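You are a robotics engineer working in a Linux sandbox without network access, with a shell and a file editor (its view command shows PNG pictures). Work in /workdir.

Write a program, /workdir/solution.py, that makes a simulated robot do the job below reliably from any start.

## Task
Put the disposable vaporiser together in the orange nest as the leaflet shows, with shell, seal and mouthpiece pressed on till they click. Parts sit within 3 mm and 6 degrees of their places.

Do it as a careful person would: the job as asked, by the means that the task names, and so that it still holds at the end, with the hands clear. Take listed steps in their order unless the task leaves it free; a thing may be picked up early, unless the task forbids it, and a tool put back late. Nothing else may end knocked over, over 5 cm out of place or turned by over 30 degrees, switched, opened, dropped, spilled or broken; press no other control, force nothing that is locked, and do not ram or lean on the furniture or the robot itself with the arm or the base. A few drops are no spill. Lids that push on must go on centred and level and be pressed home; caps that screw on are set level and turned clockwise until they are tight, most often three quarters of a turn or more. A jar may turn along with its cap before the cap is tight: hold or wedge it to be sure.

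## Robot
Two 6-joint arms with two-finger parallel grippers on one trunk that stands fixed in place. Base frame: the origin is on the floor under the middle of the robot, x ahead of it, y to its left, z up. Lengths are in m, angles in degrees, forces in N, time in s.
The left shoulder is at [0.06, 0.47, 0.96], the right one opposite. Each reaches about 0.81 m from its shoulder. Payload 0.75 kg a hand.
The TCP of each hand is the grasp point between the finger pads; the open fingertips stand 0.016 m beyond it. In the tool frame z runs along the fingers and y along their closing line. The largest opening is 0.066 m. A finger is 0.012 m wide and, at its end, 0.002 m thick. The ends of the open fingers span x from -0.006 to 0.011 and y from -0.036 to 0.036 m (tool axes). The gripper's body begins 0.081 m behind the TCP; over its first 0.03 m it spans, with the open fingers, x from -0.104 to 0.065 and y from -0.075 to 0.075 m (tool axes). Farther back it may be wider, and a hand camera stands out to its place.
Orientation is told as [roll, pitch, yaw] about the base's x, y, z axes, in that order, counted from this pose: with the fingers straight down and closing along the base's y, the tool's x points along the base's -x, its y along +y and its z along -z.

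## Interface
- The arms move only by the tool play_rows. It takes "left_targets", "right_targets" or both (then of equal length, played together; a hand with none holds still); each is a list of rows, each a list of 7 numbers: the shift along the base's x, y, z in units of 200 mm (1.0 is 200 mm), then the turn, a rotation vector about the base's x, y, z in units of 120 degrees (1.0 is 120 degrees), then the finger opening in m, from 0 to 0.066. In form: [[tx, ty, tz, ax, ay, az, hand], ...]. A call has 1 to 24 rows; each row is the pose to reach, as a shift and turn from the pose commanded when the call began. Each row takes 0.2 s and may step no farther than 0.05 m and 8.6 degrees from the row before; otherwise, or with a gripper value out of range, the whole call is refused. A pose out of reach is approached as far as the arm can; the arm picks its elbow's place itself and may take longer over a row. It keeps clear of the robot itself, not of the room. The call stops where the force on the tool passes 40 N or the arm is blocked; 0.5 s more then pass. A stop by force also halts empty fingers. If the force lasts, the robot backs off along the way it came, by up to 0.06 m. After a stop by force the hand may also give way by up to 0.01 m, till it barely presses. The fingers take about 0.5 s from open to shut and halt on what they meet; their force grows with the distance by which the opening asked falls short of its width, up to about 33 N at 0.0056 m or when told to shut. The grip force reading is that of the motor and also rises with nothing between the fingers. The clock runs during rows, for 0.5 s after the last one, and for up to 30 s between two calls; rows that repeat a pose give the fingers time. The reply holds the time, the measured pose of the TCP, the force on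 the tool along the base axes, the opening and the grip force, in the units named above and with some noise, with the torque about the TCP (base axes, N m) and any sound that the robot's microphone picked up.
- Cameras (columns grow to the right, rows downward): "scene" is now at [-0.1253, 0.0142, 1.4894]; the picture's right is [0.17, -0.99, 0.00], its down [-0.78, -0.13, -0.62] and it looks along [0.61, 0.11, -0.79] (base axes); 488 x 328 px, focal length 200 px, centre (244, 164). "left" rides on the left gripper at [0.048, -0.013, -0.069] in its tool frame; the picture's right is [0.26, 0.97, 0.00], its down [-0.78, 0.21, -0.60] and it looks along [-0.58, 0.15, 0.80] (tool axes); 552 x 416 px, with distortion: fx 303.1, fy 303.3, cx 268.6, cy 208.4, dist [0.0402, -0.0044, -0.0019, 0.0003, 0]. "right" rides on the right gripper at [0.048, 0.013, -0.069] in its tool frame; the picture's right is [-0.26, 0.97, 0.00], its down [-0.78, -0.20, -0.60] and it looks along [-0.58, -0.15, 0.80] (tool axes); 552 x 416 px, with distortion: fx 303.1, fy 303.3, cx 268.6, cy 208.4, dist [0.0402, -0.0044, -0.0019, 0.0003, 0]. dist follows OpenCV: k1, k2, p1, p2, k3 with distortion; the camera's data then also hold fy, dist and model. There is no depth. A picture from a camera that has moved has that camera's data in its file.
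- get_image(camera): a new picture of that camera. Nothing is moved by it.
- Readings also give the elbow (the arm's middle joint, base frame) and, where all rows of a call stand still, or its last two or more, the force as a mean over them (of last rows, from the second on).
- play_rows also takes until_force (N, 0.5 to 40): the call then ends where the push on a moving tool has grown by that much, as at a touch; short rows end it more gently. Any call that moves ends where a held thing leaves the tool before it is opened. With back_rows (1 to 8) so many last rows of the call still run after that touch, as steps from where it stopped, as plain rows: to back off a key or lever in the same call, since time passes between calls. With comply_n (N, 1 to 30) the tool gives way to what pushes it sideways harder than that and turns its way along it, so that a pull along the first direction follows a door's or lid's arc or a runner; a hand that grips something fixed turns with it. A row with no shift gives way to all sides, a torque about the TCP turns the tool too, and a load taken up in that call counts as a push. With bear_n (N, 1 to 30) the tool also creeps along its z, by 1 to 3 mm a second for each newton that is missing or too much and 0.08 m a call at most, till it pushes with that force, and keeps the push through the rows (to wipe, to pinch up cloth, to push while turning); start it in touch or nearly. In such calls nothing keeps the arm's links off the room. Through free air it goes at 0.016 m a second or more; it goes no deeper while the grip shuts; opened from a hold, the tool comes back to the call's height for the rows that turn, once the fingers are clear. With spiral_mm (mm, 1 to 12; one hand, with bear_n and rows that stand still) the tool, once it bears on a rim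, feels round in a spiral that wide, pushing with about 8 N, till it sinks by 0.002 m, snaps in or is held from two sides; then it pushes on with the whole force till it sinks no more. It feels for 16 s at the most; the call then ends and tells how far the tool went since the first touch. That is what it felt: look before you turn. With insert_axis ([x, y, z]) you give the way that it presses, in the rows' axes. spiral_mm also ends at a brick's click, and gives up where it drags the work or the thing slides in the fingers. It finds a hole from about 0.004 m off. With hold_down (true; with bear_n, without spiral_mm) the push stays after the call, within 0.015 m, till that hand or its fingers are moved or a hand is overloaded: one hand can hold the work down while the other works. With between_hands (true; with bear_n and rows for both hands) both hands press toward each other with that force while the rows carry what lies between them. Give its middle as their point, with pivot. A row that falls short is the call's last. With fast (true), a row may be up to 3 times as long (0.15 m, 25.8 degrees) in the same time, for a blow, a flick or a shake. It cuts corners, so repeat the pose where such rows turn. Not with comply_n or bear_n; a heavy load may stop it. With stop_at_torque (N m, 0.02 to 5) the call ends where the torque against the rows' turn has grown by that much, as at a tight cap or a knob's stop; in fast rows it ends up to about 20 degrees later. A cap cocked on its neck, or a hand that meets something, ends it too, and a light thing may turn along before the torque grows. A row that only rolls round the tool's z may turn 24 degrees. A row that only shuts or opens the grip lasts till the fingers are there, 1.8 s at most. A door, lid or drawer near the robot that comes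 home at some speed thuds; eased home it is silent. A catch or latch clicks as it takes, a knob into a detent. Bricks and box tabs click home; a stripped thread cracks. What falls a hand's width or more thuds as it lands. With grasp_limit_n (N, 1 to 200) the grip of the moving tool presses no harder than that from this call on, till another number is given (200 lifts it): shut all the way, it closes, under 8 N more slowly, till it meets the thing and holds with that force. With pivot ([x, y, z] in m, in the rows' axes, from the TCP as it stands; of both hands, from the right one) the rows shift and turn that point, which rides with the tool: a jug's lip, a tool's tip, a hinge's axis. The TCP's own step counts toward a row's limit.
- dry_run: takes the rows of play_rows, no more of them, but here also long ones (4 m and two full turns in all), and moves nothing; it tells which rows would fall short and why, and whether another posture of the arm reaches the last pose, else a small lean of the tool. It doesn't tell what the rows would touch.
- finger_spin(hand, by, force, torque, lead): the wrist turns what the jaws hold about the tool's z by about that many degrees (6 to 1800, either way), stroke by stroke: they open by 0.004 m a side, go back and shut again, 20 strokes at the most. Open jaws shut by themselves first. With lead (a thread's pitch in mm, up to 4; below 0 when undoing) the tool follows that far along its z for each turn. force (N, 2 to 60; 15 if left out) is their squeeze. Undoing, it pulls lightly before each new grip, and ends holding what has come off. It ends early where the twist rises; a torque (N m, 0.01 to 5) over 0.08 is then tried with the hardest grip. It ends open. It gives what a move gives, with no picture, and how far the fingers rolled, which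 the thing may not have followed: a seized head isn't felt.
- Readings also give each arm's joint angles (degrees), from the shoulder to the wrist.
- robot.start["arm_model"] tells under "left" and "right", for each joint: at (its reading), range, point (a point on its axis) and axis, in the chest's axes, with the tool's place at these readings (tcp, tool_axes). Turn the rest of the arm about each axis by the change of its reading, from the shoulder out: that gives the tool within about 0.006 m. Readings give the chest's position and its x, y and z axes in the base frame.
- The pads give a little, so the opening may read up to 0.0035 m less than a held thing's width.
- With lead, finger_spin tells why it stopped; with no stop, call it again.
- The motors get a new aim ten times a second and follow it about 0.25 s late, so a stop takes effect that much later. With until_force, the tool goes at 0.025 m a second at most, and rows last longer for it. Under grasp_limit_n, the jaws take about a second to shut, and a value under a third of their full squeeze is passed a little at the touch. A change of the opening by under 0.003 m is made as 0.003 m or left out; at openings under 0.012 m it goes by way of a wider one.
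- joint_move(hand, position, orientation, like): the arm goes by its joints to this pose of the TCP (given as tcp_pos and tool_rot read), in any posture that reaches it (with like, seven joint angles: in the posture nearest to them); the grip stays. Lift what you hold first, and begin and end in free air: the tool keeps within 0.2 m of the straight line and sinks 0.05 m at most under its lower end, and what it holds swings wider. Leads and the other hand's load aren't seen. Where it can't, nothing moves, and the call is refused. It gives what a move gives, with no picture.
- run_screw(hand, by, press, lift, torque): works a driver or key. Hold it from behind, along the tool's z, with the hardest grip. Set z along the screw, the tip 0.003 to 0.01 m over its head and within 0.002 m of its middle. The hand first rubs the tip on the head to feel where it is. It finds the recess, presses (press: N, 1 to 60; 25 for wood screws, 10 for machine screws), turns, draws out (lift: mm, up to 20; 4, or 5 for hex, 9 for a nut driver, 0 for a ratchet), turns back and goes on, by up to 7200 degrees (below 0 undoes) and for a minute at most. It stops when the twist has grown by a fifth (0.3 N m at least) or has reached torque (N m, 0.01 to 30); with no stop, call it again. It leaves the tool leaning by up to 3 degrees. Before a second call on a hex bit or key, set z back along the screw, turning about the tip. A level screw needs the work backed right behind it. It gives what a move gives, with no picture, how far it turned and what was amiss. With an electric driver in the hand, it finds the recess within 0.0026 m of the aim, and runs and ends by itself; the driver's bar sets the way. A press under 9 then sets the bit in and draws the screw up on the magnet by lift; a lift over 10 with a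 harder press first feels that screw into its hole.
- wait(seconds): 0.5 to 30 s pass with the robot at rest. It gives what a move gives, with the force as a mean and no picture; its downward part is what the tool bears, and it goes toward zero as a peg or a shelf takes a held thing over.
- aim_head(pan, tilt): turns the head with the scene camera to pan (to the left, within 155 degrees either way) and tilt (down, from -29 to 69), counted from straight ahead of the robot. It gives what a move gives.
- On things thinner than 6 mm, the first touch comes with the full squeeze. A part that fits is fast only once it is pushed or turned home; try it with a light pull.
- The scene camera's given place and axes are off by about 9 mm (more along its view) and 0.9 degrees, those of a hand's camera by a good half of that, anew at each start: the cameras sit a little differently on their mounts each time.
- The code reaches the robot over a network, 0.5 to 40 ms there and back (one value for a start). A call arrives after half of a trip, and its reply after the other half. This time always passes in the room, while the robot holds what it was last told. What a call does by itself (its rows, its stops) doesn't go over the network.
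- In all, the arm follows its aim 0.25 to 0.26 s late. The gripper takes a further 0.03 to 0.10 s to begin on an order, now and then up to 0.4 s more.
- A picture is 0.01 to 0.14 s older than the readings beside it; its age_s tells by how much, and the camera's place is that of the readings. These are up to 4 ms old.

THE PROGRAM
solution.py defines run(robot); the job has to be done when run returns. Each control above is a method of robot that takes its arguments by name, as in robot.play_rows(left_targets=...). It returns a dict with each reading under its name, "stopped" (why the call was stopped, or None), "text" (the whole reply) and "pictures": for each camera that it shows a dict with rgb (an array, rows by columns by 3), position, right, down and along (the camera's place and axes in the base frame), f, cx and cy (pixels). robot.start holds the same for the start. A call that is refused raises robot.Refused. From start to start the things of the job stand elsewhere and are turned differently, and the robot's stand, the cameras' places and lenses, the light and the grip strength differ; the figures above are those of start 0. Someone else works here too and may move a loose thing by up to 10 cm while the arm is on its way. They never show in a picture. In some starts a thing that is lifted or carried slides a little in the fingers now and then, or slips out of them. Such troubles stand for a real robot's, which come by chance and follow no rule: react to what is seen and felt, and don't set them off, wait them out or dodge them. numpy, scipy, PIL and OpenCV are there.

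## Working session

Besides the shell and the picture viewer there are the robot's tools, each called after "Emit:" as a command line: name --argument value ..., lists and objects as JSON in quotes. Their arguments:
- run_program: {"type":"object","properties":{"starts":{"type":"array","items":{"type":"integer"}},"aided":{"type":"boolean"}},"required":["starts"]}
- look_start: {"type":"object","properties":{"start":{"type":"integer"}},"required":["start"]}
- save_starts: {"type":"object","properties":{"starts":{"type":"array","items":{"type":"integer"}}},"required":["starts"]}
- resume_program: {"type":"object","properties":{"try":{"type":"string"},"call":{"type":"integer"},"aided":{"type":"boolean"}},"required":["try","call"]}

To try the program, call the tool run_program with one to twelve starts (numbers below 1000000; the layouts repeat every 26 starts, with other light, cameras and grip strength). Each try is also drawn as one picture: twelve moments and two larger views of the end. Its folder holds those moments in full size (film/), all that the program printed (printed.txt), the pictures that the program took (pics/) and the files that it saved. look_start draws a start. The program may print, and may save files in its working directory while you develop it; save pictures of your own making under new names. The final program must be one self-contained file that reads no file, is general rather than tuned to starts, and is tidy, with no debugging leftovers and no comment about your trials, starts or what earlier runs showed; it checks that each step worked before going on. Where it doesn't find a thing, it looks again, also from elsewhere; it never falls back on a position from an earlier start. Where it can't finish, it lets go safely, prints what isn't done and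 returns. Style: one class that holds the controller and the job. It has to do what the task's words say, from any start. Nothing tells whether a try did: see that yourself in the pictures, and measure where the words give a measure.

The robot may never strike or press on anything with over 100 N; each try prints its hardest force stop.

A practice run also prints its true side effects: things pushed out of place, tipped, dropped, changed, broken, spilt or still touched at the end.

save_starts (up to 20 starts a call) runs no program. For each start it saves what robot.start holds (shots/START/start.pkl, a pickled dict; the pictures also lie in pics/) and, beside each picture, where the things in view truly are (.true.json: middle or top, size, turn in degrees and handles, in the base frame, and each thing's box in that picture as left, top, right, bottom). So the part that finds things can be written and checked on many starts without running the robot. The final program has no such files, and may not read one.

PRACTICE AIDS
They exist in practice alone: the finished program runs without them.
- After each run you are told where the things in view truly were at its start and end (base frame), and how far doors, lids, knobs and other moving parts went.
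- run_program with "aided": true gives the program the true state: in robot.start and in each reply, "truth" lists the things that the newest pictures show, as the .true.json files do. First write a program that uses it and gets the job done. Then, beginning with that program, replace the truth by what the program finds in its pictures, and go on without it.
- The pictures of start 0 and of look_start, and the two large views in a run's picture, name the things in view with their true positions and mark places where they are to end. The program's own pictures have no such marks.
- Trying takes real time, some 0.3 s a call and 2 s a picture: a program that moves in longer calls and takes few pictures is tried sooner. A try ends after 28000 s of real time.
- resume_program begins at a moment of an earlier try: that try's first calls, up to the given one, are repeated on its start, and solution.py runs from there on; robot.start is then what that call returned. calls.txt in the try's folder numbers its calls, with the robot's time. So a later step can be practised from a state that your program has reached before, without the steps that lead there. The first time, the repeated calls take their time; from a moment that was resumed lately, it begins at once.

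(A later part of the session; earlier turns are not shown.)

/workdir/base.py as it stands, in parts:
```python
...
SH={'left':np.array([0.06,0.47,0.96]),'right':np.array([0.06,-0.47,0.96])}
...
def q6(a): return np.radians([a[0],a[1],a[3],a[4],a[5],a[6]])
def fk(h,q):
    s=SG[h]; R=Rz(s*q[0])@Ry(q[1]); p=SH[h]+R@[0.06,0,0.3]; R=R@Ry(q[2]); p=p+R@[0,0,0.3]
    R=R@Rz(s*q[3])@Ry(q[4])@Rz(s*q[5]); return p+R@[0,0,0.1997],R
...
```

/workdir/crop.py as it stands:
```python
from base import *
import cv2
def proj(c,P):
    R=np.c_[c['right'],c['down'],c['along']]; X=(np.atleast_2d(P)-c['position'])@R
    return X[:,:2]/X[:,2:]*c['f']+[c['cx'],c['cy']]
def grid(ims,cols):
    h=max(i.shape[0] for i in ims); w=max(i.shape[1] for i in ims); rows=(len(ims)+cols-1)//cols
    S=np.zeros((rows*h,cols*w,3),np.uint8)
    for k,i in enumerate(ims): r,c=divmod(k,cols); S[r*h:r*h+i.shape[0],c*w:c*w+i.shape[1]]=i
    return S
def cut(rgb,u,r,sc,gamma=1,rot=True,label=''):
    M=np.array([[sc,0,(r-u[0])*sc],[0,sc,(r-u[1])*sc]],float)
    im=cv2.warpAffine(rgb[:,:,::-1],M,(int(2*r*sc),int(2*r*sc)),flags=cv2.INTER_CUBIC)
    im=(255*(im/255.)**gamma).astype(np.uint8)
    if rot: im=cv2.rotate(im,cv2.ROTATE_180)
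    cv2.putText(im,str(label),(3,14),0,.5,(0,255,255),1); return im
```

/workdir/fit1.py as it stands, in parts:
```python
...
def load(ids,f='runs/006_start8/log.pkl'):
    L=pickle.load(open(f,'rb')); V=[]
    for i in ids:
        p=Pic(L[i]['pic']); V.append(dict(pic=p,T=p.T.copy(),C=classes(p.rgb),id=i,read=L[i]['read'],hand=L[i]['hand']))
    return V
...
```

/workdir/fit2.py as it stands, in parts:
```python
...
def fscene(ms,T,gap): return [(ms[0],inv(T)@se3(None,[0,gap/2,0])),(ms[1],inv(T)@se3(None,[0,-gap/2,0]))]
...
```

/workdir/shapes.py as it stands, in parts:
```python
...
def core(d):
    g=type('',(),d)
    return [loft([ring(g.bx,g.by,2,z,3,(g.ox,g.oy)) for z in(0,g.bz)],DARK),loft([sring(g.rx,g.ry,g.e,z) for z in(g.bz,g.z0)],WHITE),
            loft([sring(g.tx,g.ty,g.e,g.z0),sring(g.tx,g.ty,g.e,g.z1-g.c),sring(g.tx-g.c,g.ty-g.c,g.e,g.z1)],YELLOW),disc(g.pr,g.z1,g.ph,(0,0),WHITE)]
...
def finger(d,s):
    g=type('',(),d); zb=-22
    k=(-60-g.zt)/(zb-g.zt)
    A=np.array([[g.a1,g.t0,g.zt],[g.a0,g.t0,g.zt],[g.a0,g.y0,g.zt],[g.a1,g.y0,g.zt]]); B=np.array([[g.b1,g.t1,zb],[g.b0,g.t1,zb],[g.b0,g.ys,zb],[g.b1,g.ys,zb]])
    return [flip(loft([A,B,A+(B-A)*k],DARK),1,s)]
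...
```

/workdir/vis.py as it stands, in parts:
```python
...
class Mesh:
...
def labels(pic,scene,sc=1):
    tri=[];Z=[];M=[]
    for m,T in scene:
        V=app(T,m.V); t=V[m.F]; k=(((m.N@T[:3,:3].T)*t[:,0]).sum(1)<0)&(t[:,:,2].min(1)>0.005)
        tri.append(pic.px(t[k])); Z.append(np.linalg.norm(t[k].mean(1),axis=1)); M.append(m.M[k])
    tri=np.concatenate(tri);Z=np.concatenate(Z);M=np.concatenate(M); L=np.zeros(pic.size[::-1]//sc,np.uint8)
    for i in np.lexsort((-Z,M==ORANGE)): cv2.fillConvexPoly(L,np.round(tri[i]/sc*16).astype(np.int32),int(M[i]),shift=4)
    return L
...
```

```bash
cd /workdir && cat fit1.py fit2.py kin1.py && python -c "
import pickle
p=pickle.load(open('par.pkl','rb'))
for k,v in p.items(): print(k,{a:round(float(b),2) for a,b in v.items()} if isinstance(v,dict) else v)
"
```

```text
from shapes import *
from base import Rz,Rx,Ry,pickle
from crop import grid
import sys,os
np.set_printoptions(linewidth=200,suppress=True,precision=2)
def match(pic,S,R,C,sig):
    s,G,P=profile(pic,S,R); o,g=peaks(s,G)
    n=S['n'][:,None]; u=S['p'][:,None]+s[None,1:-1,None]*n; i=np.arange(len(u))[:,None]; j=np.arange(u.shape[1])[None]
    CA=np.concatenate([pic.sample(C[...,:4].copy(),u-2.2*n),pic.sample(C[...,4:].copy(),u-2.2*n)],2); CB=np.concatenate([pic.sample(C[...,:4].copy(),u+2.2*n),pic.sample(C[...,4:].copy(),u+2.2*n)],2)
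    w=(CA[i,j,S['ma'][:,None]]+.15)*(CB[i,j,S['mb'][:,None]]+.15)
    same=(S['ma']==S['mb'])[:,None]; dl=(P[:,2:]-P[:,:-2]).sum(2)
    w=np.where(same,w*(dl*S['du'][:,None]>0)*((np.abs(S['du'])>.25)&S['wide'])[:,None],w); g=g*np.where(same&(S['ma']==DARK)[:,None],2,1)
    sc=np.minimum(g,40)**.7*w*np.exp(-.5*(o/sig)**2); k=sc.argmax(1); i=i[:,0]
    return o[i,k],np.clip((g[i,k]-2)/12,0,1)*np.minimum(w[i,k]*2,1)
def jac(pic,S):
    X=S['X']; n=S['n']; a=np.c_[n,-(n*X[:,:2]).sum(1)/X[:,2]]*pic.f/X[:,2:]
    return a
def fitall(views,objs,par,free,sched,prior=(0.01,0.08),verbose=True,psig=1.0):
    """views: dict(pic,T,C); objs: list of (shape name,T_world,fit?)"""
    keys=[(n,k) for n in free for k in free[n]]; p0={k:par[k[0]][k[1]] for k in keys}
    for R,sig,useshape in sched:
        meshes={n:Mesh(SH_[n][0](par[n])) for n in {o[0] for o in objs}}; dV={}
        if useshape:
            for n,k in keys: dV[n,k]=(verts(SH_[n][0]({**par[n],k:par[n][k]+.01}))-meshes[n].V)/.01
        nk=len(keys); H=np.zeros((nk+6*len(views),)*2); g=np.zeros(len(H)); res=[]
        for vi,v in enumerate(views):
            pic=v['pic']; Ti=inv(v['T']); scene=[(meshes[o[0]],Ti@o[1]) for o in objs]+v.get('occ',[]); sl=slice(nk+6*vi,nk+6*vi+6); rr=[]
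            for b,o in enumerate(objs):
                if not o[2]: continue
                S=samples(pic,scene,b,2.5)
                if S is None or len(S['p'])<3: continue
                r,w=match(pic,S,R,v['C'],sig); w=w/(1+(r/(sig*.5))**2)**2/.5**2*.3*(np.maximum(S['ba'],S['bb'])<len(objs))
                a=jac(pic,S); J=np.zeros((len(r),len(H))); J[:,sl]=-np.c_[a,np.cross(S['X'],a)]
                ab=a@scene[b][1][:3,:3]
                for ki,k in enumerate(keys):
                    if k in dV and k[0]==o[0]: J[:,ki]=((dV[k][S['v'][:,0]]*(1-S['t'][:,None])+dV[k][S['v'][:,1]]*S['t'][:,None])*ab).sum(1)
                H+=J.T@(J*w[:,None]); g+=J.T@(w*r); rr.append(r[w>.02])
            W=np.repeat(prior,3)**-2.; H[sl,sl]+=np.diag(W); g[sl]-=W*logm(inv(pic.T)@v['T']); res.append(np.median(np.abs(np.concatenate(rr))) if rr else 9)
        for ki,k in enumerate(keys): H[ki,ki]+=1/psig**2+20; g[ki]-=(par[k[0]][k[1]]-p0[k])/psig**2
        x=np.linalg.solve(H,g)
        for ki,k in enumerate(keys): par[k[0]][k[1]]+=x[ki]*useshape
        for vi,v in enumerate(views): v['T']=v['T']@expm(x[nk+6*vi:nk+6*vi+6])
    if verbose:
        print(np.array(res)); sd=np.sqrt(np.diag(np.linalg.inv(H)))
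        print(' '.join('%s=%.2f(%.2f)'%(k[1],par[k[0]][k[1]],sd[i]) for i,k in enumerate(keys)))
    return meshes
def coarse(v,scene):
    d,sc=shift(v['pic'],scene); X=app(scene[0][1],scene[0][0].V).mean(0); u=v['pic'].px(X)
    a,b=v['pic'].ray(np.array([u,u+d])); w=np.cross(b,a)/np.linalg.norm(a)/np.linalg.norm(b)
    v['T']=v['T']@expm(np.r_[0,0,0,w]); return d
def load(ids,f='runs/006_start8/log.pkl'):
    L=pickle.load(open(f,'rb')); V=[]
    for i in ids:
        p=Pic(L[i]['pic']); V.append(dict(pic=p,T=p.T.copy(),C=classes(p.rgb),id=i,read=L[i]['read'],hand=L[i]['hand']))
    return V
def getpar():
    par={n:dict(SH_[n][1]) for n in SH_}
    if os.path.exists('par.pkl'):
        for n,d in pickle.load(open('par.pkl','rb')).items(): par[n].update({k:v for k,v in d.items() if k in par[n]})
    return par
def show(views,objs,meshes,out,cols,sc,box,gamma=.8):
    cv2.imwrite(out,grid([draw(v['pic'],[(meshes[o[0]],inv(v['T'])@o[1]) for o in objs],[b for b,o in enumerate(objs) if o[2]],sc,box,gamma) for v in views],cols))
if __name__=='__main__':
    par=getpar(); V=load(range(16,39)); Rn=Rz(-np.pi/2)
    objs=[('nest',se3(Rn,[.43,.08,.76]),1),('core',se3(Rn,[.42,.21,.766]),1)]
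    M={n:Mesh(SH_[n][0](par[n])) for n in('nest','core')}
    print([tuple(map(int,coarse(v,[(M[o[0]],inv(v['T'])@o[1]) for o in objs]))) for v in V])
    M=fitall(V,objs,par,{},[(14,10,0)]*3+[(8,6,0)]*3)
    M=fitall(V,objs,par,{'nest':[k for k in NEST if k not in('hx','ph')],'core':[k for k in CORE if k!='c']},[(10,8,1)]*5+[(6,4,1)]*6+[(4,2.5,1)]*6+[(3,1.5,1)]*4,psig=2)
    pickle.dump(par,open('par.pkl','wb')); pickle.dump({v['id']:v['T'] for v in V},open('camT.pkl','wb'))
    show([V[i] for i in(5,9,13)],objs,M,'v/a.png',3,1.6,400)
from fit1 import *
from base import *
MOUNT={'left':se3(Rot.from_euler('ZXZ',[-104.85,36.63,180],degrees=True).as_matrix(),[.0478,-.0127,-.0686]),'right':se3(Rot.from_euler('ZXZ',[-75.15,36.63,180],degrees=True).as_matrix(),[.0478,.0127,-.0686])}
def fscene(ms,T,gap): return [(ms[0],inv(T)@se3(None,[0,gap/2,0])),(ms[1],inv(T)@se3(None,[0,-gap/2,0]))]
if __name__=='__main__':
    par=dict(FING); V=load([0,1,2,3,4,8,9,10,11,12]); G={}
    for v in V: v['g']=v['hand']; v['gap']=v['read'][v['hand']+'_finger_gap']
    for s in range(0,40):
        d=pickle.load(open(f'shots/{s}/start.pkl','rb'))
        for h in('left','right'):
            p=Pic(d['pictures'][h]); V.append(dict(pic=p,C=classes(p.rgb).astype(np.float16),hand=h,g=(s,h),gap=0.066))
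    ms=[Mesh(finger(par,s)) for s in(1,-1)]
    for v in V:
        if v['g'] in G: continue
        T=MOUNT[v['hand']]; sc=fscene(ms,T,v['gap']); L=labels(v['pic'],sc); near=cv2.dilate(L,np.ones((15,15)))>0; near[260:]=0
        t=np.where(L>0,1.,-1.)*near; dark=v['C'][...,1].astype(np.float32)-.5
        m=cv2.matchTemplate(cv2.copyMakeBorder(dark,45,45,45,45,cv2.BORDER_REPLICATE),t.astype(np.float32),cv2.TM_CCORR); y,x=np.unravel_index(m.argmax(),m.shape)
        G[v['g']]=T@expm([-(x-45)/303*.1,-(y-45)/303*.1,0,0,0,0])
    keys=['zt','a0','a1','t0','y0','b0','b1','t1','ys']; gi={g:i for i,g in enumerate(G)}; nk=len(keys)
    for R,sig,us in [(16,12,1)]*4+[(8,6,1)]*4+[(4,2.5,1)]*3+[(3,1.5,1)]*3:
        ms=[Mesh(finger(par,s)) for s in(1,-1)]; dV=[[(verts(finger({**par,k:par[k]+.01},s))-m.V)/.01 for k in keys] for s,m in zip((1,-1),ms)]
        H=np.zeros((nk+6*len(G),)*2); g=np.zeros(len(H)); res=[]
        for v in V:
            pic=v['pic']; sc=fscene(ms,G[v['g']],v['gap']); ix=np.r_[:nk,nk+6*gi[v['g']]:nk+6*gi[v['g']]+6]; rr=[]
            for b in(0,1):
                S=samples(pic,sc,b,4); Xb=app(inv(sc[b][1]),S['X'])
                r,w=match(pic,S,R,v['C'].astype(np.float32),sig); w=w/(1+(r/(sig*.5))**2)**2*1.2*(S['ma']!=S['mb'])*((Xb[:,2]>-.018)|((Xb[:,0]<0)&(Xb[:,2]>-.03)))
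                a=jac(pic,S); ab=a@sc[b][1][:3,:3]
                J=np.c_[np.array([((d[S['v'][:,0]]*(1-S['t'][:,None])+d[S['v'][:,1]]*S['t'][:,None])*ab).sum(1) for d in dV[b]]).T,-a,-np.cross(S['X'],a)]
                H[np.ix_(ix,ix)]+=J.T@(J*w[:,None]); g[ix]+=J.T@(w*r); rr.append(r[w>.01])
            res.append(np.median(np.abs(np.concatenate(rr))))
        for k,i in gi.items():
            sl=slice(nk+6*i,nk+6*i+6); W=np.repeat([.003,.006],3)**-2.; H[sl,sl]+=np.diag(W); g[sl]-=W*logm(inv(MOUNT[k if isinstance(k,str) else k[1]])@G[k])
        H[:nk,:nk]+=np.eye(nk)*.5; x=np.linalg.solve(H,g)
        for i,k in enumerate(keys): par[k]+=x[i]
        for k,i in gi.items(): G[k]=G[k]@expm(x[nk+6*i:nk+6*i+6])
    print(np.array(res)); sd=np.sqrt(np.diag(np.linalg.inv(H))); print(' '.join('%s=%.2f(%.2f)'%(k,par[k],sd[i]) for i,k in enumerate(keys)))
    E={k:logm(inv(MOUNT[k if isinstance(k,str) else k[1]])@G[k])*[1e3,1e3,1e3,57,57,57] for k in G}
    print(E['left'],E['right'],E[8,'left'],E[8,'right'])
    for h in('left','right'): e=np.array([E[s,h] for s in range(40)]); print(e.mean(0),e.std(0),np.abs(e).max(0))
    pickle.dump((par,G),open('fing.pkl','wb'))
    cv2.imwrite('v/a.png',grid([draw(v['pic'],fscene(ms,G[v['g']],v['gap']),[0,1],1,None,.55) for v in [V[i] for i in(0,2,4,5,7,9)]],3))
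from fit1 import *
from base import *
from scipy.optimize import least_squares
V=load(range(16,39)); T=pickle.load(open('camT.pkl','rb'))
def frames(h,q):
    s=SG[h]; R=Rz(s*q[0]); ax=[np.array([0,0,s*1.]),R[:,1],R[:,1]]; R=R@Ry(q[1]); e=SH[h]+R@[0.06,0,0.3]; R=R@Ry(q[2]); w=e+R@[0,0,0.3]
    ax.append(s*R[:,2]); R=R@Rz(s*q[3]); ax.append(R[:,1]); R=R@Ry(q[4]); ax.append(s*R[:,2]); R=R@Rz(s*q[5])
    return np.array(ax),np.array([SH[h],SH[h],e,w,w,w]),R
def grav(h,q):
    ax,o,R=frames(h,q); ms=[(0.8,o[1]*.3+o[2]*.7,2),(0.75,(o[2]+o[3])/2,3),(0.75,o[3]+R@[-0.005,0,0.085],6)]
    return np.array([sum(np.cross(c-o[j],[0,0,-9.81*m])@ax[j] for m,c,n in ms if j<n) for j in range(6)])
D=[]
for v in V:
    r=v['read']; Tt=se3(rpy2R(r['left_tool_rot']),r['left_tcp_pos']); q=ik('left',Tt[:3,3],Tt[:3,:3]); D.append((q,grav('left',q),inv(Tt)@v['pic'].T,T[v['id']],np.array(r['left_wrist_force'])))
M0=D[0][2]; print(np.array([logm(inv(M0)@d[2]) for d in D]).std(0)*[1e3,1e3,1e3,57,57,57], M0)
def run(mode):
    def res(x,show=False):
        o=[]
        for q,g,M,Tc,F in D:
            dq=x[:6].copy()
            if mode>0: dq+=x[12:18]*g
            if mode>1: dq+=x[18:24]*np.tanh(g/0.02)
            p,R=fk('left',q+np.radians(dq)); Tp=se3(R,p)@M@expm(x[6:12]*[1e-3,1e-3,1e-3,.01745,.01745,.01745])
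            if mode>2: Tp=expm(x[24:30]*[1e-3,1e-3,1e-3,.001745,.001745,.001745])@Tp
            e=logm(inv(Tp)@Tc); e[:3]+=np.cross(e[3:],[0,-.03,.14]); o.append(e*[1e3,1e3,1e3,57*3,57*3,57*3])
        if show: return np.array(o)
        return np.r_[np.ravel(o),x*.1]
    x=least_squares(res,np.zeros(30)).x; e=res(x,True); print(mode,'rms',e.std(0)/[1,1,1,3,3,3]); print(x.reshape(-1,6)[:mode+2]); return e
for m in range(4): e=run(m)
print(np.c_[e/[1,1,1,3,3,3],[d[1] for d in D]])
nest {'px': 51.67, 'py': 24.77, 'ph': 6.0, 'xi': 20.37, 'xo': 29.93, 'ey': 19.94, 'h': 24.08, 'cx': 1.99, 'cz': 2.04, 'sx': 10.07, 'yi': 12.9, 'yo': 19.93, 'sh': 24.05, 'scx': 1.98, 'scz': 1.98, 'bx': 45.0, 'br': 3.97, 'bh': 2.84, 'hx': -130.0, 'hy': -9.95, 'pb': 3.76, 'qx': 37.77, 'qy': 14.85, 'qh': 3.87, 'wx': 21.9, 'wy': 13.95, 'wh': 23.91, 'vx': 14.82, 'vy': 8.4, 'cbx': 30.9, 'cbr': 3.99, 'cbh': 2.66}
core {'bx': 13.99, 'by': 7.59, 'bz': 38.01, 'ox': -0.36, 'oy': -0.31, 'tx': 15.82, 'ty': 9.28, 'e': 2.69, 'z0': 41.48, 'z1': 70.33, 'c': 0.5, 'pr': 1.04, 'ph': 80.58, 'rx': 15.88, 'ry': 9.0}
cap {'x': 20.0, 'y': 12.25, 'r': 8.7, 'f': 5.85, 'ux': 17.65, 'uy': 9.73, 'ur': 6.6, 'h': 16.0, 'c': 0.33, 'cz': 1.36, 'ix': 14.18, 'iy': 7.59, 'ir': 3.3, 'ic': 0.31, 'icz': 1.47, 'fl': 5.94}
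shell {'x': 20.0, 'y': 12.4, 'r': 8.83, 'h': 78.0, 'b0': 67.96, 'b1': 73.04, 'w': 1.18}
seal {'x': 17.5, 'y': 10.02, 'r': 6.45, 'c0': 2.14, 'z0': 3.1, 'z1': 5.05, 'z2': 8.0, 'z3': 11.24, 'z4': 11.9, 'z5': 17.34, 'g': 2.3, 'c1': 1.03, 'nr': 4.82, 'h': 21.0, 'hr': 2.4}
mouth {'x': 20.0, 'y': 12.25, 'r': 8.7, 'w': 1.43, 'z1': 15.83, 'x2': 19.06, 'y2': 10.8, 'r2': 6.84, 'z2': 18.27, 'x3': 11.87, 'y3': 6.21, 'r3': 5.4, 'z3': 25.78, 'x4': 10.99, 'y4': 4.75, 'r4': 4.31, 'z4': 35.25, 'h': 36.0, 'c': 0.47, 'x1': 20.09, 'y1': 12.68}
fp {'zt': 18.1, 'a0': -1.43, 'a1': 8.55, 't0': 1.74, 'y0': 0.0, 'b0': -15.73, 'b1': 16.63, 't1': 19.31, 'ys': 3.91}
fm {'zt': 18.1, 'a0': -1.43, 'a1': 8.55, 't0': 1.74, 'y0': 0.0, 'b0': -15.73, 'b1': 16.63, 't1': 19.31, 'ys': 3.91}
```

View /workdir/start0/pics/000_scene.png

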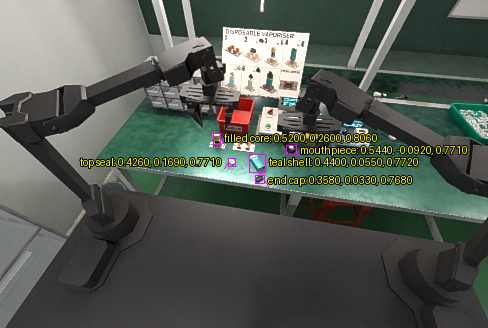

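View /workdir/start0/pics/000_left.png

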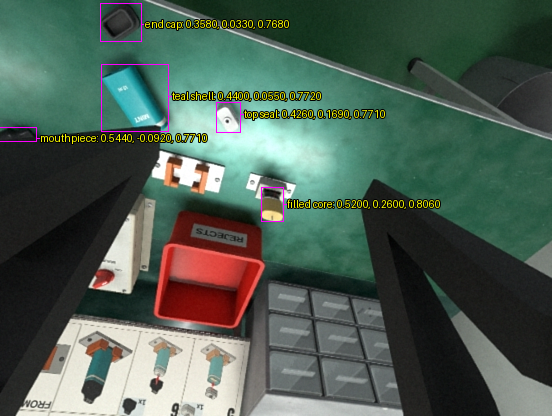

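```bash
cd /workdir && ls shots/0 shots/0/pics && cat shots/0/pics/*scene.true.json | python -c "
import json,sys
d=json.load(sys.stdin)
print(type(d))
for t in (d if isinstance(d,list) else d.get('things',d)): print(str(t)[:330])
" ; cat crop.py sheet.py; cat solution.py | head -40
```

```text
shots/0:
pics
start.pkl

shots/0/pics:
000_left.json
000_left.png
000_left.true.json
000_right.json
000_right.png
000_right.true.json
000_scene.json
000_scene.png
000_scene.true.json
<class 'dict'>
{'name': 'end cap', 'centre': [0.358, 0.033, 0.768], 'size': [0.04, 0.025, 0.016], 'yaw': -46.0, 'tilt': 0, 'foot_top_z': [0.76, 0.776], 'box': [255, 175, 264, 183]}
{'name': 'filled core', 'centre': [0.52, 0.26, 0.806], 'size': [0.032, 0.018, 0.08], 'yaw': -90.0, 'tilt': 0, 'foot_top_z': [0.766, 0.846], 'box': [213, 133, 220, 144]}
{'name': 'teal shell', 'centre': [0.44, 0.055, 0.772], 'size': [0.04, 0.025, 0.078], 'yaw': 126.0, 'tilt': 90, 'foot_top_z': [0.76, 0.785], 'box': [249, 154, 265, 172]}
{'name': 'top seal', 'centre': [0.426, 0.169, 0.771], 'size': [0.035, 0.02, 0.021], 'yaw': 45.0, 'tilt': 0, 'foot_top_z': [0.76, 0.781], 'box': [228, 158, 235, 166]}
{'name': 'mouthpiece', 'centre': [0.544, -0.092, 0.771], 'size': [0.04, 0.025, 0.036], 'yaw': -144.0, 'tilt': 113, 'foot_top_z': [0.752, 0.789], 'box': [286, 145, 296, 154]}
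{'name': 'emergency stop', 'centre': [0.633, -0.175, 0.843], 'handles': [[0.633, -0.175, 0.846]], 'moves': 'slides', 'axis': [0.0, 0.0, -1.0], 'now': -0.0, 'shut_open': [0.0, 0.009]}
{'name': 'counter zero key', 'centre': [0.64, -0.098, 0.825], 'handles': [[0.64, -0.098, 0.83]], 'moves': 'slides', 'axis': [0.0, 0.0, -1.0], 'now': -0.0, 'shut_open': [0.0, 0.005]}
{'name': 'belt stop key', 'centre': [0.64, -0.035, 0.825], 'handles': [[0.64, -0.035, 0.83]], 'moves': 'slides', 'axis': [0.0, 0.0, -1.0], 'now': -0.0, 'shut_open': [0.0, 0.005]}
{'name': 'belt start key', 'centre': [0.64, 0.028, 0.825], 'handles': [[0.64, 0.028, 0.83]], 'moves': 'slides', 'axis': [0.0, 0.0, -1.0], 'now': -0.0, 'shut_open': [0.0, 0.005]}
from base import *
import cv2
def proj(c,P):
    R=np.c_[c['right'],c['down'],c['along']]; X=(np.atleast_2d(P)-c['position'])@R
    return X[:,:2]/X[:,2:]*c['f']+[c['cx'],c['cy']]
def grid(ims,cols):
    h=max(i.shape[0] for i in ims); w=max(i.shape[1] for i in ims); rows=(len(ims)+cols-1)//cols
    S=np.zeros((rows*h,cols*w,3),np.uint8)
    for k,i in enumerate(ims): r,c=divmod(k,cols); S[r*h:r*h+i.shape[0],c*w:c*w+i.shape[1]]=i
    return S
def cut(rgb,u,r,sc,gamma=1,rot=True,label=''):
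    M=np.array([[sc,0,(r-u[0])*sc],[0,sc,(r-u[1])*sc]],float)
    im=cv2.warpAffine(rgb[:,:,::-1],M,(int(2*r*sc),int(2*r*sc)),flags=cv2.INTER_CUBIC)
    im=(255*(im/255.)**gamma).astype(np.uint8)
    if rot: im=cv2.rotate(im,cv2.ROTATE_180)
    cv2.putText(im,str(label),(3,14),0,.5,(0,255,255),1); return im
import sys,cv2,numpy as np
def sheet(files,out,cols=3,scale=1.0,rot=False):
    ims=[cv2.imread(f) for f in files]
    if rot: ims=[cv2.rotate(i,cv2.ROTATE_180) for i in ims]
    ims=[cv2.resize(i,None,fx=scale,fy=scale,interpolation=cv2.INTER_CUBIC if scale>1 else cv2.INTER_AREA) for i in ims]
    h=max(i.shape[0] for i in ims); w=max(i.shape[1] for i in ims)
    rows=(len(ims)+cols-1)//cols
    S=np.zeros((rows*h,cols*w,3),np.uint8)
    for k,(i,f) in enumerate(zip(ims,files)):
        r,c=divmod(k,cols); S[r*h:r*h+i.shape[0],c*w:c*w+i.shape[1]]=i
        cv2.putText(S,'/'.join(f.split('/')[-3::2])[-34:],(c*w+3,r*h+12),0,0.4,(0,255,255),1)
    cv2.imwrite(out,S)
if __name__=='__main__':
    sheet(sys.argv[4:],sys.argv[1],int(sys.argv[2]),float(sys.argv[3]))
import sys,os
sys.path.insert(0,'/workdir')
from base import *
def run(robot):
    b=B(robot); T=[]; rng=np.random.default_rng(1)
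    def jm(p,R):
        for h in p:
            b.last=robot.joint_move(hand=h,position=list(p[h]),orientation=list(R2rpy(R[h])),like=list(np.degrees(np.insert(ik(h,np.array(p[h]),R[h]),2,0))))
            b.cmd[h]=[np.array(p[h]),R[h],0.066]
    def both(q,hold):
        kw={}
        for h in q:
            p,R=fk(h,q[h]); p0,R0_,g=b.cmd[h]; w=np.degrees(rv(R@R0_.T)); n=2
            rows=[[float(x) for x in list((p-p0)*(i+1)/n/0.2)+list(w*(i+1)/n/120)+[g]] for i in range(n)]
            kw[h+'_targets']=rows+[rows[-1]]*hold; b.cmd[h]=[p,R,g]
        b.last=robot.play_rows(**kw)
        if b.last['stopped']: print(b.last['text'])
    def rec(tag):
        T.append((tag,b.last['clock'],{h:(ik(h,*b.cmd[h][:2]),ik(h,*b.pose(h)),b.last[h+'_wrist_force'],b.last[h+'_ft_torque']) for h in b.cmd}))
    for k,(pl,pr,rl,rr) in enumerate([([0.42,0.12,0.92],[0.3,-0.3,0.9],[0,0,-90],[0,0,0]),([0.3,0.3,0.9],[0.42,-0.12,0.93],[0,0,0],[0,0,90])]):
        hs=['right','left'] if k==0 else ['left','right']
        P={'left':pl,'right':pr}; RR={'left':rpy2R(rl),'right':rpy2R(rr)}
        jm({h:P[h] for h in hs},RR); print(b.last['text']) if k==0 else 0
        rec('jm'); q0={h:ik(h,*b.cmd[h][:2]) for h in hs}
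        d={h:np.zeros(6) for h in hs}
        for i in range(50):
            for h in hs: d[h]=np.clip(d[h]+rng.normal(0,1,6)*[.5,1.6,1.,1,1,1],-2.5,2.5)
            both({h:q0[h]+np.radians(d[h]) for h in hs},2); rec('s%d'%k)
            if i%5==4: b.last=robot.wait(seconds=2); rec('w%d'%k)
    pickle.dump(T,open('T.pkl','wb'))
```

```bash
cd /workdir && export OMP_NUM_THREADS=1 OPENBLAS_NUM_THREADS=1 && cat > col1.py <<'E'
from fit2 import *
import json
par,G=pickle.load(open('fing.pkl','rb')); ms=[Mesh(finger(par,s)) for s in(1,-1)]
rows=[]
for s in range(40):
    d=pickle.load(open(f'shots/{s}/start.pkl','rb'))
    for h in('left','right'):
        p=Pic(d['pictures'][h]); L=labels(p,fscene(ms,G[s,h],.066))>0
        fin=cv2.erode(L.astype(np.uint8),np.ones((9,9)))>0; fin[260:]=0
        c=cv2.GaussianBlur(p.rgb,(0,0),1)+6; a=np.log(c[...,0]/c[...,1]); b=np.log(c[...,2]/c[...,1]); v=c.max(2)
        # table by geometry
        u=np.stack(np.meshgrid(np.arange(552),np.arange(416)),-1).reshape(-1,2); r=p.ray(u)@p.T[:3,:3].T; X=(p.T[:3,3]+r*((.76-p.T[2,3])/r[:,2:])).reshape(416,552,3)
        t=json.load(open(f'shots/{s}/pics/000_scene.true.json'))['things']; core=[q['centre'] for q in t if 'core' in q['name']]
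        cx=core[0][0] if core else .47
        tab=(X[...,0]>cx-.15)&(X[...,0]<cx+.08)&(np.abs(X[...,1])<.4)&~L&(a<-.2)&(v<200)
        wh=(v>150)&(v<245)&(np.abs(a)<.2)&(np.abs(b)<.3)&(X[...,0]>cx+.2)
        rows.append([s,*np.median(np.stack([a,b,v],-1)[fin],0),*np.median(np.stack([a,b,v],-1)[tab],0),*np.median(np.stack([a,b,v],-1)[wh],0),(p.rgb-p.lg)[fin].std()])
R=np.array(rows); print('fing a b v | table a b v | white a b v | noise'); print(np.nanpercentile(R,[0,10,50,90,100],axis=0)[:,1:]); print(np.corrcoef(R[~np.isnan(R).any(1)][:,[1,2,4,5,7,8]].T))
E
python col1.py 2>&1 | tail -15; python sheet.py v/a.png 4 0.62 $(for s in 3 5 11 13 17 19 21 24 27 30 33 38; do echo shots/$s/pics/000_left.png; done)
```

```text
fing a b v | table a b v | white a b v | noise
[[ -0.2   -0.07  24.04  -0.67  -0.23  98.87  -0.11  -0.08 164.11   0.44]
 [ -0.09  -0.06  30.98  -0.58  -0.16 107.97  -0.04  -0.06 179.04   0.61]
 [ -0.03  -0.01  36.69  -0.54  -0.13 126.54   0.01  -0.02 208.65   0.89]
 [  0.01   0.03  42.35  -0.49  -0.08 144.7    0.05   0.02 225.47   1.39]
 [  0.08   0.06  46.04  -0.44  -0.05 162.98   0.09   0.08 230.61   2.67]]
[[ 1.   -0.69  0.76 -0.66  0.87 -0.65]
 [-0.69  1.   -0.61  0.85 -0.64  0.87]
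 [ 0.76 -0.61  1.   -0.37  0.71 -0.53]
 [-0.66  0.85 -0.37  1.   -0.59  0.81]
 [ 0.87 -0.64  0.71 -0.59  1.   -0.72]
 [-0.65  0.87 -0.53  0.81 -0.72  1.  ]]
```

View /workdir/v/a.png

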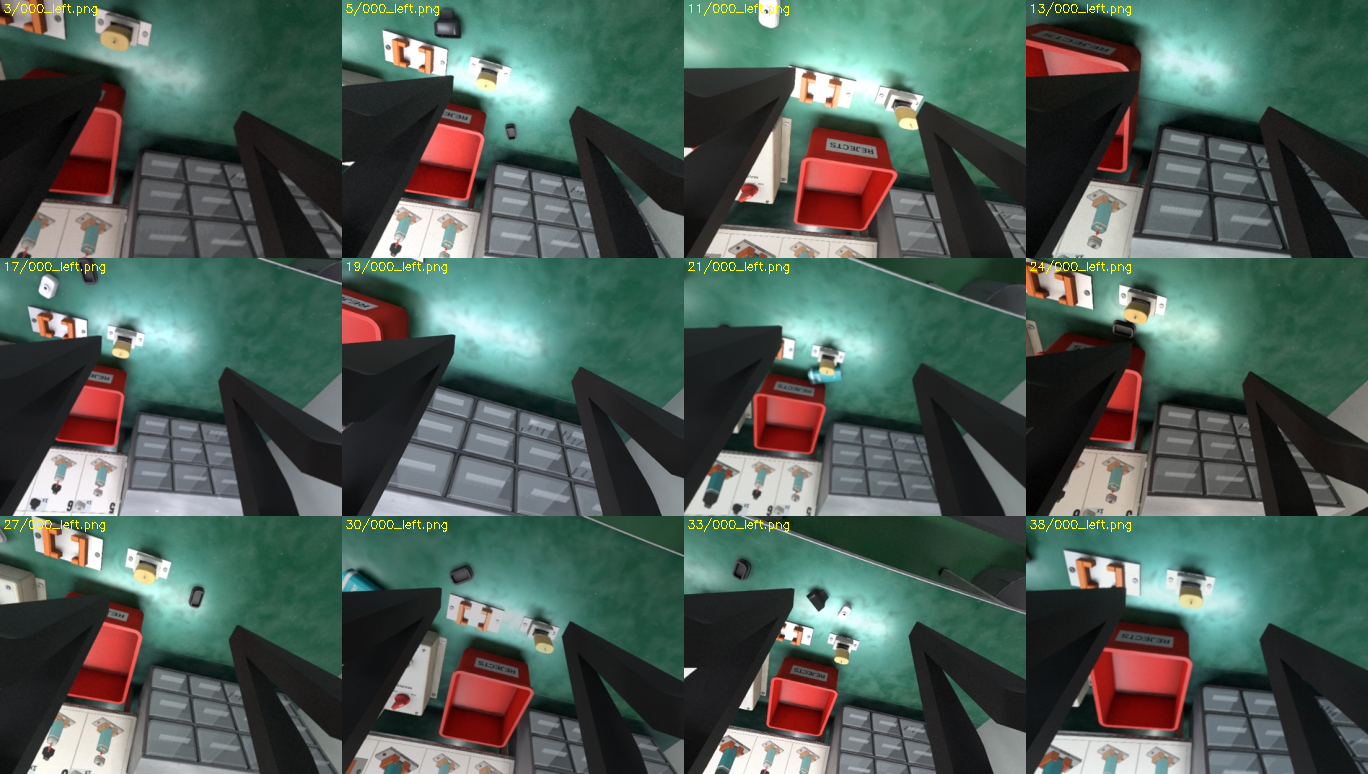

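```bash
cd /workdir && export OMP_NUM_THREADS=1 OPENBLAS_NUM_THREADS=1 && python kin1.py | sed -n 1,24p; cat > t1.py <<'E'
from base import *
import json
np.set_printoptions(precision=3,suppress=True,linewidth=200)
E=[];P={}
for s in range(40):
    d=pickle.load(open(f'shots/{s}/start.pkl','rb'))
    for h in SH: E.append(fk(h,q6(d[h+'_joint angles']))[0]-d[h+'_tcp_pos'])
    T={}
    for c in('scene','left','right'):
        for t in json.load(open(f'shots/{s}/pics/000_{c}.true.json'))['things']: T[t['name']]=t
    P[s]=T
print(np.abs(E).max(0))
pickle.dump(P,open('truth.pkl','wb'))
for n in('end cap','teal shell','top seal','mouthpiece'):
    a=np.array([np.array(T[n]['centre'])-T['filled core']['centre']-[.01,-.13,0] for T in P.values() if n in T and 'filled core' in T]); print(n,len(a),a.min(0)[:2],a.max(0)[:2])
print([s for s in range(14) if P[s].get('end cap',{}).get('centre')!=P[s+26].get('end cap',{}).get('centre')])
print(P[1]['end cap'],P[27]['end cap'])
print(d.keys()); print({k:v for k,v in d['pictures']['left'].items() if k!='rgb'})
E
python t1.py
```

```text
[0.31 0.3  0.27 0.03 0.04 0.04] [[ 0.26 -0.78 -0.58  0.05]
 [ 0.97  0.21  0.15 -0.01]
 [ 0.   -0.6   0.8  -0.07]
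 [ 0.    0.    0.    1.  ]]
0 rms [0.78 0.6  0.52 0.18 0.17 0.16]
[[-0.44  0.43 -0.64  0.09  1.39 -1.81]
 [-0.12 -6.56  1.75  0.59  0.91 -1.37]]
1 rms [0.39 0.43 0.36 0.22 0.14 0.14]
[[-0.44  0.68  0.63  0.08  1.4  -1.31]
 [ 0.34 -6.23  1.31  0.63  0.62 -0.97]
 [ 0.   -0.02 -0.45 -0.95  0.42  0.13]]
2 rms [0.39 0.44 0.35 0.22 0.13 0.14]
[[-0.44  0.34  0.32  0.08  1.41 -1.3 ]
 [ 0.39 -6.25  1.34  0.63  0.59 -0.92]
 [ 0.   -0.02 -0.45 -1.04  0.54  0.03]
 [ 0.    0.34  0.32  0.02 -0.02  1.6 ]]
3 rms [0.13 0.12 0.23 0.12 0.09 0.04]
[[-0.55  0.17  0.21  0.28  0.88 -0.41]
 [ 0.9  -7.61  2.63  0.53  0.22 -0.44]
 [ 0.   -0.01 -0.03  0.24  0.3   0.02]
 [-0.    0.17  0.21 -0.01 -0.01  1.16]
 [ 5.97  1.48  2.34  0.59 -3.1  -4.68]]
[[ 0.04 -0.03  0.21  0.05 -0.08  0.02  0.    7.28  2.93  0.09  0.04  0.  ]
 [ 0.03 -0.07  0.07  0.15  0.11  0.04  0.    8.04  3.04  0.11 -0.04  0.  ]
[0.001 0.001 0.001]
end cap 40 [-0.193 -0.235] [0.114 0.234]
teal shell 40 [-0.13  -0.325] [0.042 0.135]
top seal 40 [-0.157 -0.299] [0.035 0.208]
mouthpiece 40 [-0.145 -0.315] [0.045 0.067]
[]
{'name': 'end cap', 'centre': [0.451, 0.314, 0.768], 'size': [0.04, 0.025, 0.016], 'yaw': -175.0, 'tilt': 0, 'foot_top_z': [0.76, 0.776]} {'name': 'end cap', 'centre': [0.451, 0.314, 0.768], 'size': [0.04, 0.025, 0.016], 'yaw': -175.0, 'tilt': 0, 'foot_top_z': [0.76, 0.776]}
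dict_keys(['stopped', 'text', 'clock', 'left_tcp_pos', 'left_tool_rot', 'left_wrist_force', 'left_ft_torque', 'left_finger_gap', 'left_gripper_force', 'left_joint angles', 'left_elbow', 'right_tcp_pos', 'right_tool_rot', 'right_wrist_force', 'right_ft_torque', 'right_finger_gap', 'right_gripper_force', 'right_joint angles', 'right_elbow', 'chest position', 'chest axes', 'head pan, tilt', 'pictures', 'arm_model'])
{'position': array([0.27 , 0.26 , 1.163]), 'right': array([-0.254,  0.967,  0.007]), 'down': array([0.781, 0.201, 0.591]), 'along': array([ 0.57 ,  0.156, -0.807]), 'f': 303.1, 'cx': 268.6, 'cy': 208.4, 'fy': 303.3, 'dist': array([ 0.04 , -0.004, -0.002,  0.   ,  0.   ]), 'model': 'radial', 'age_s': 0.08}
```

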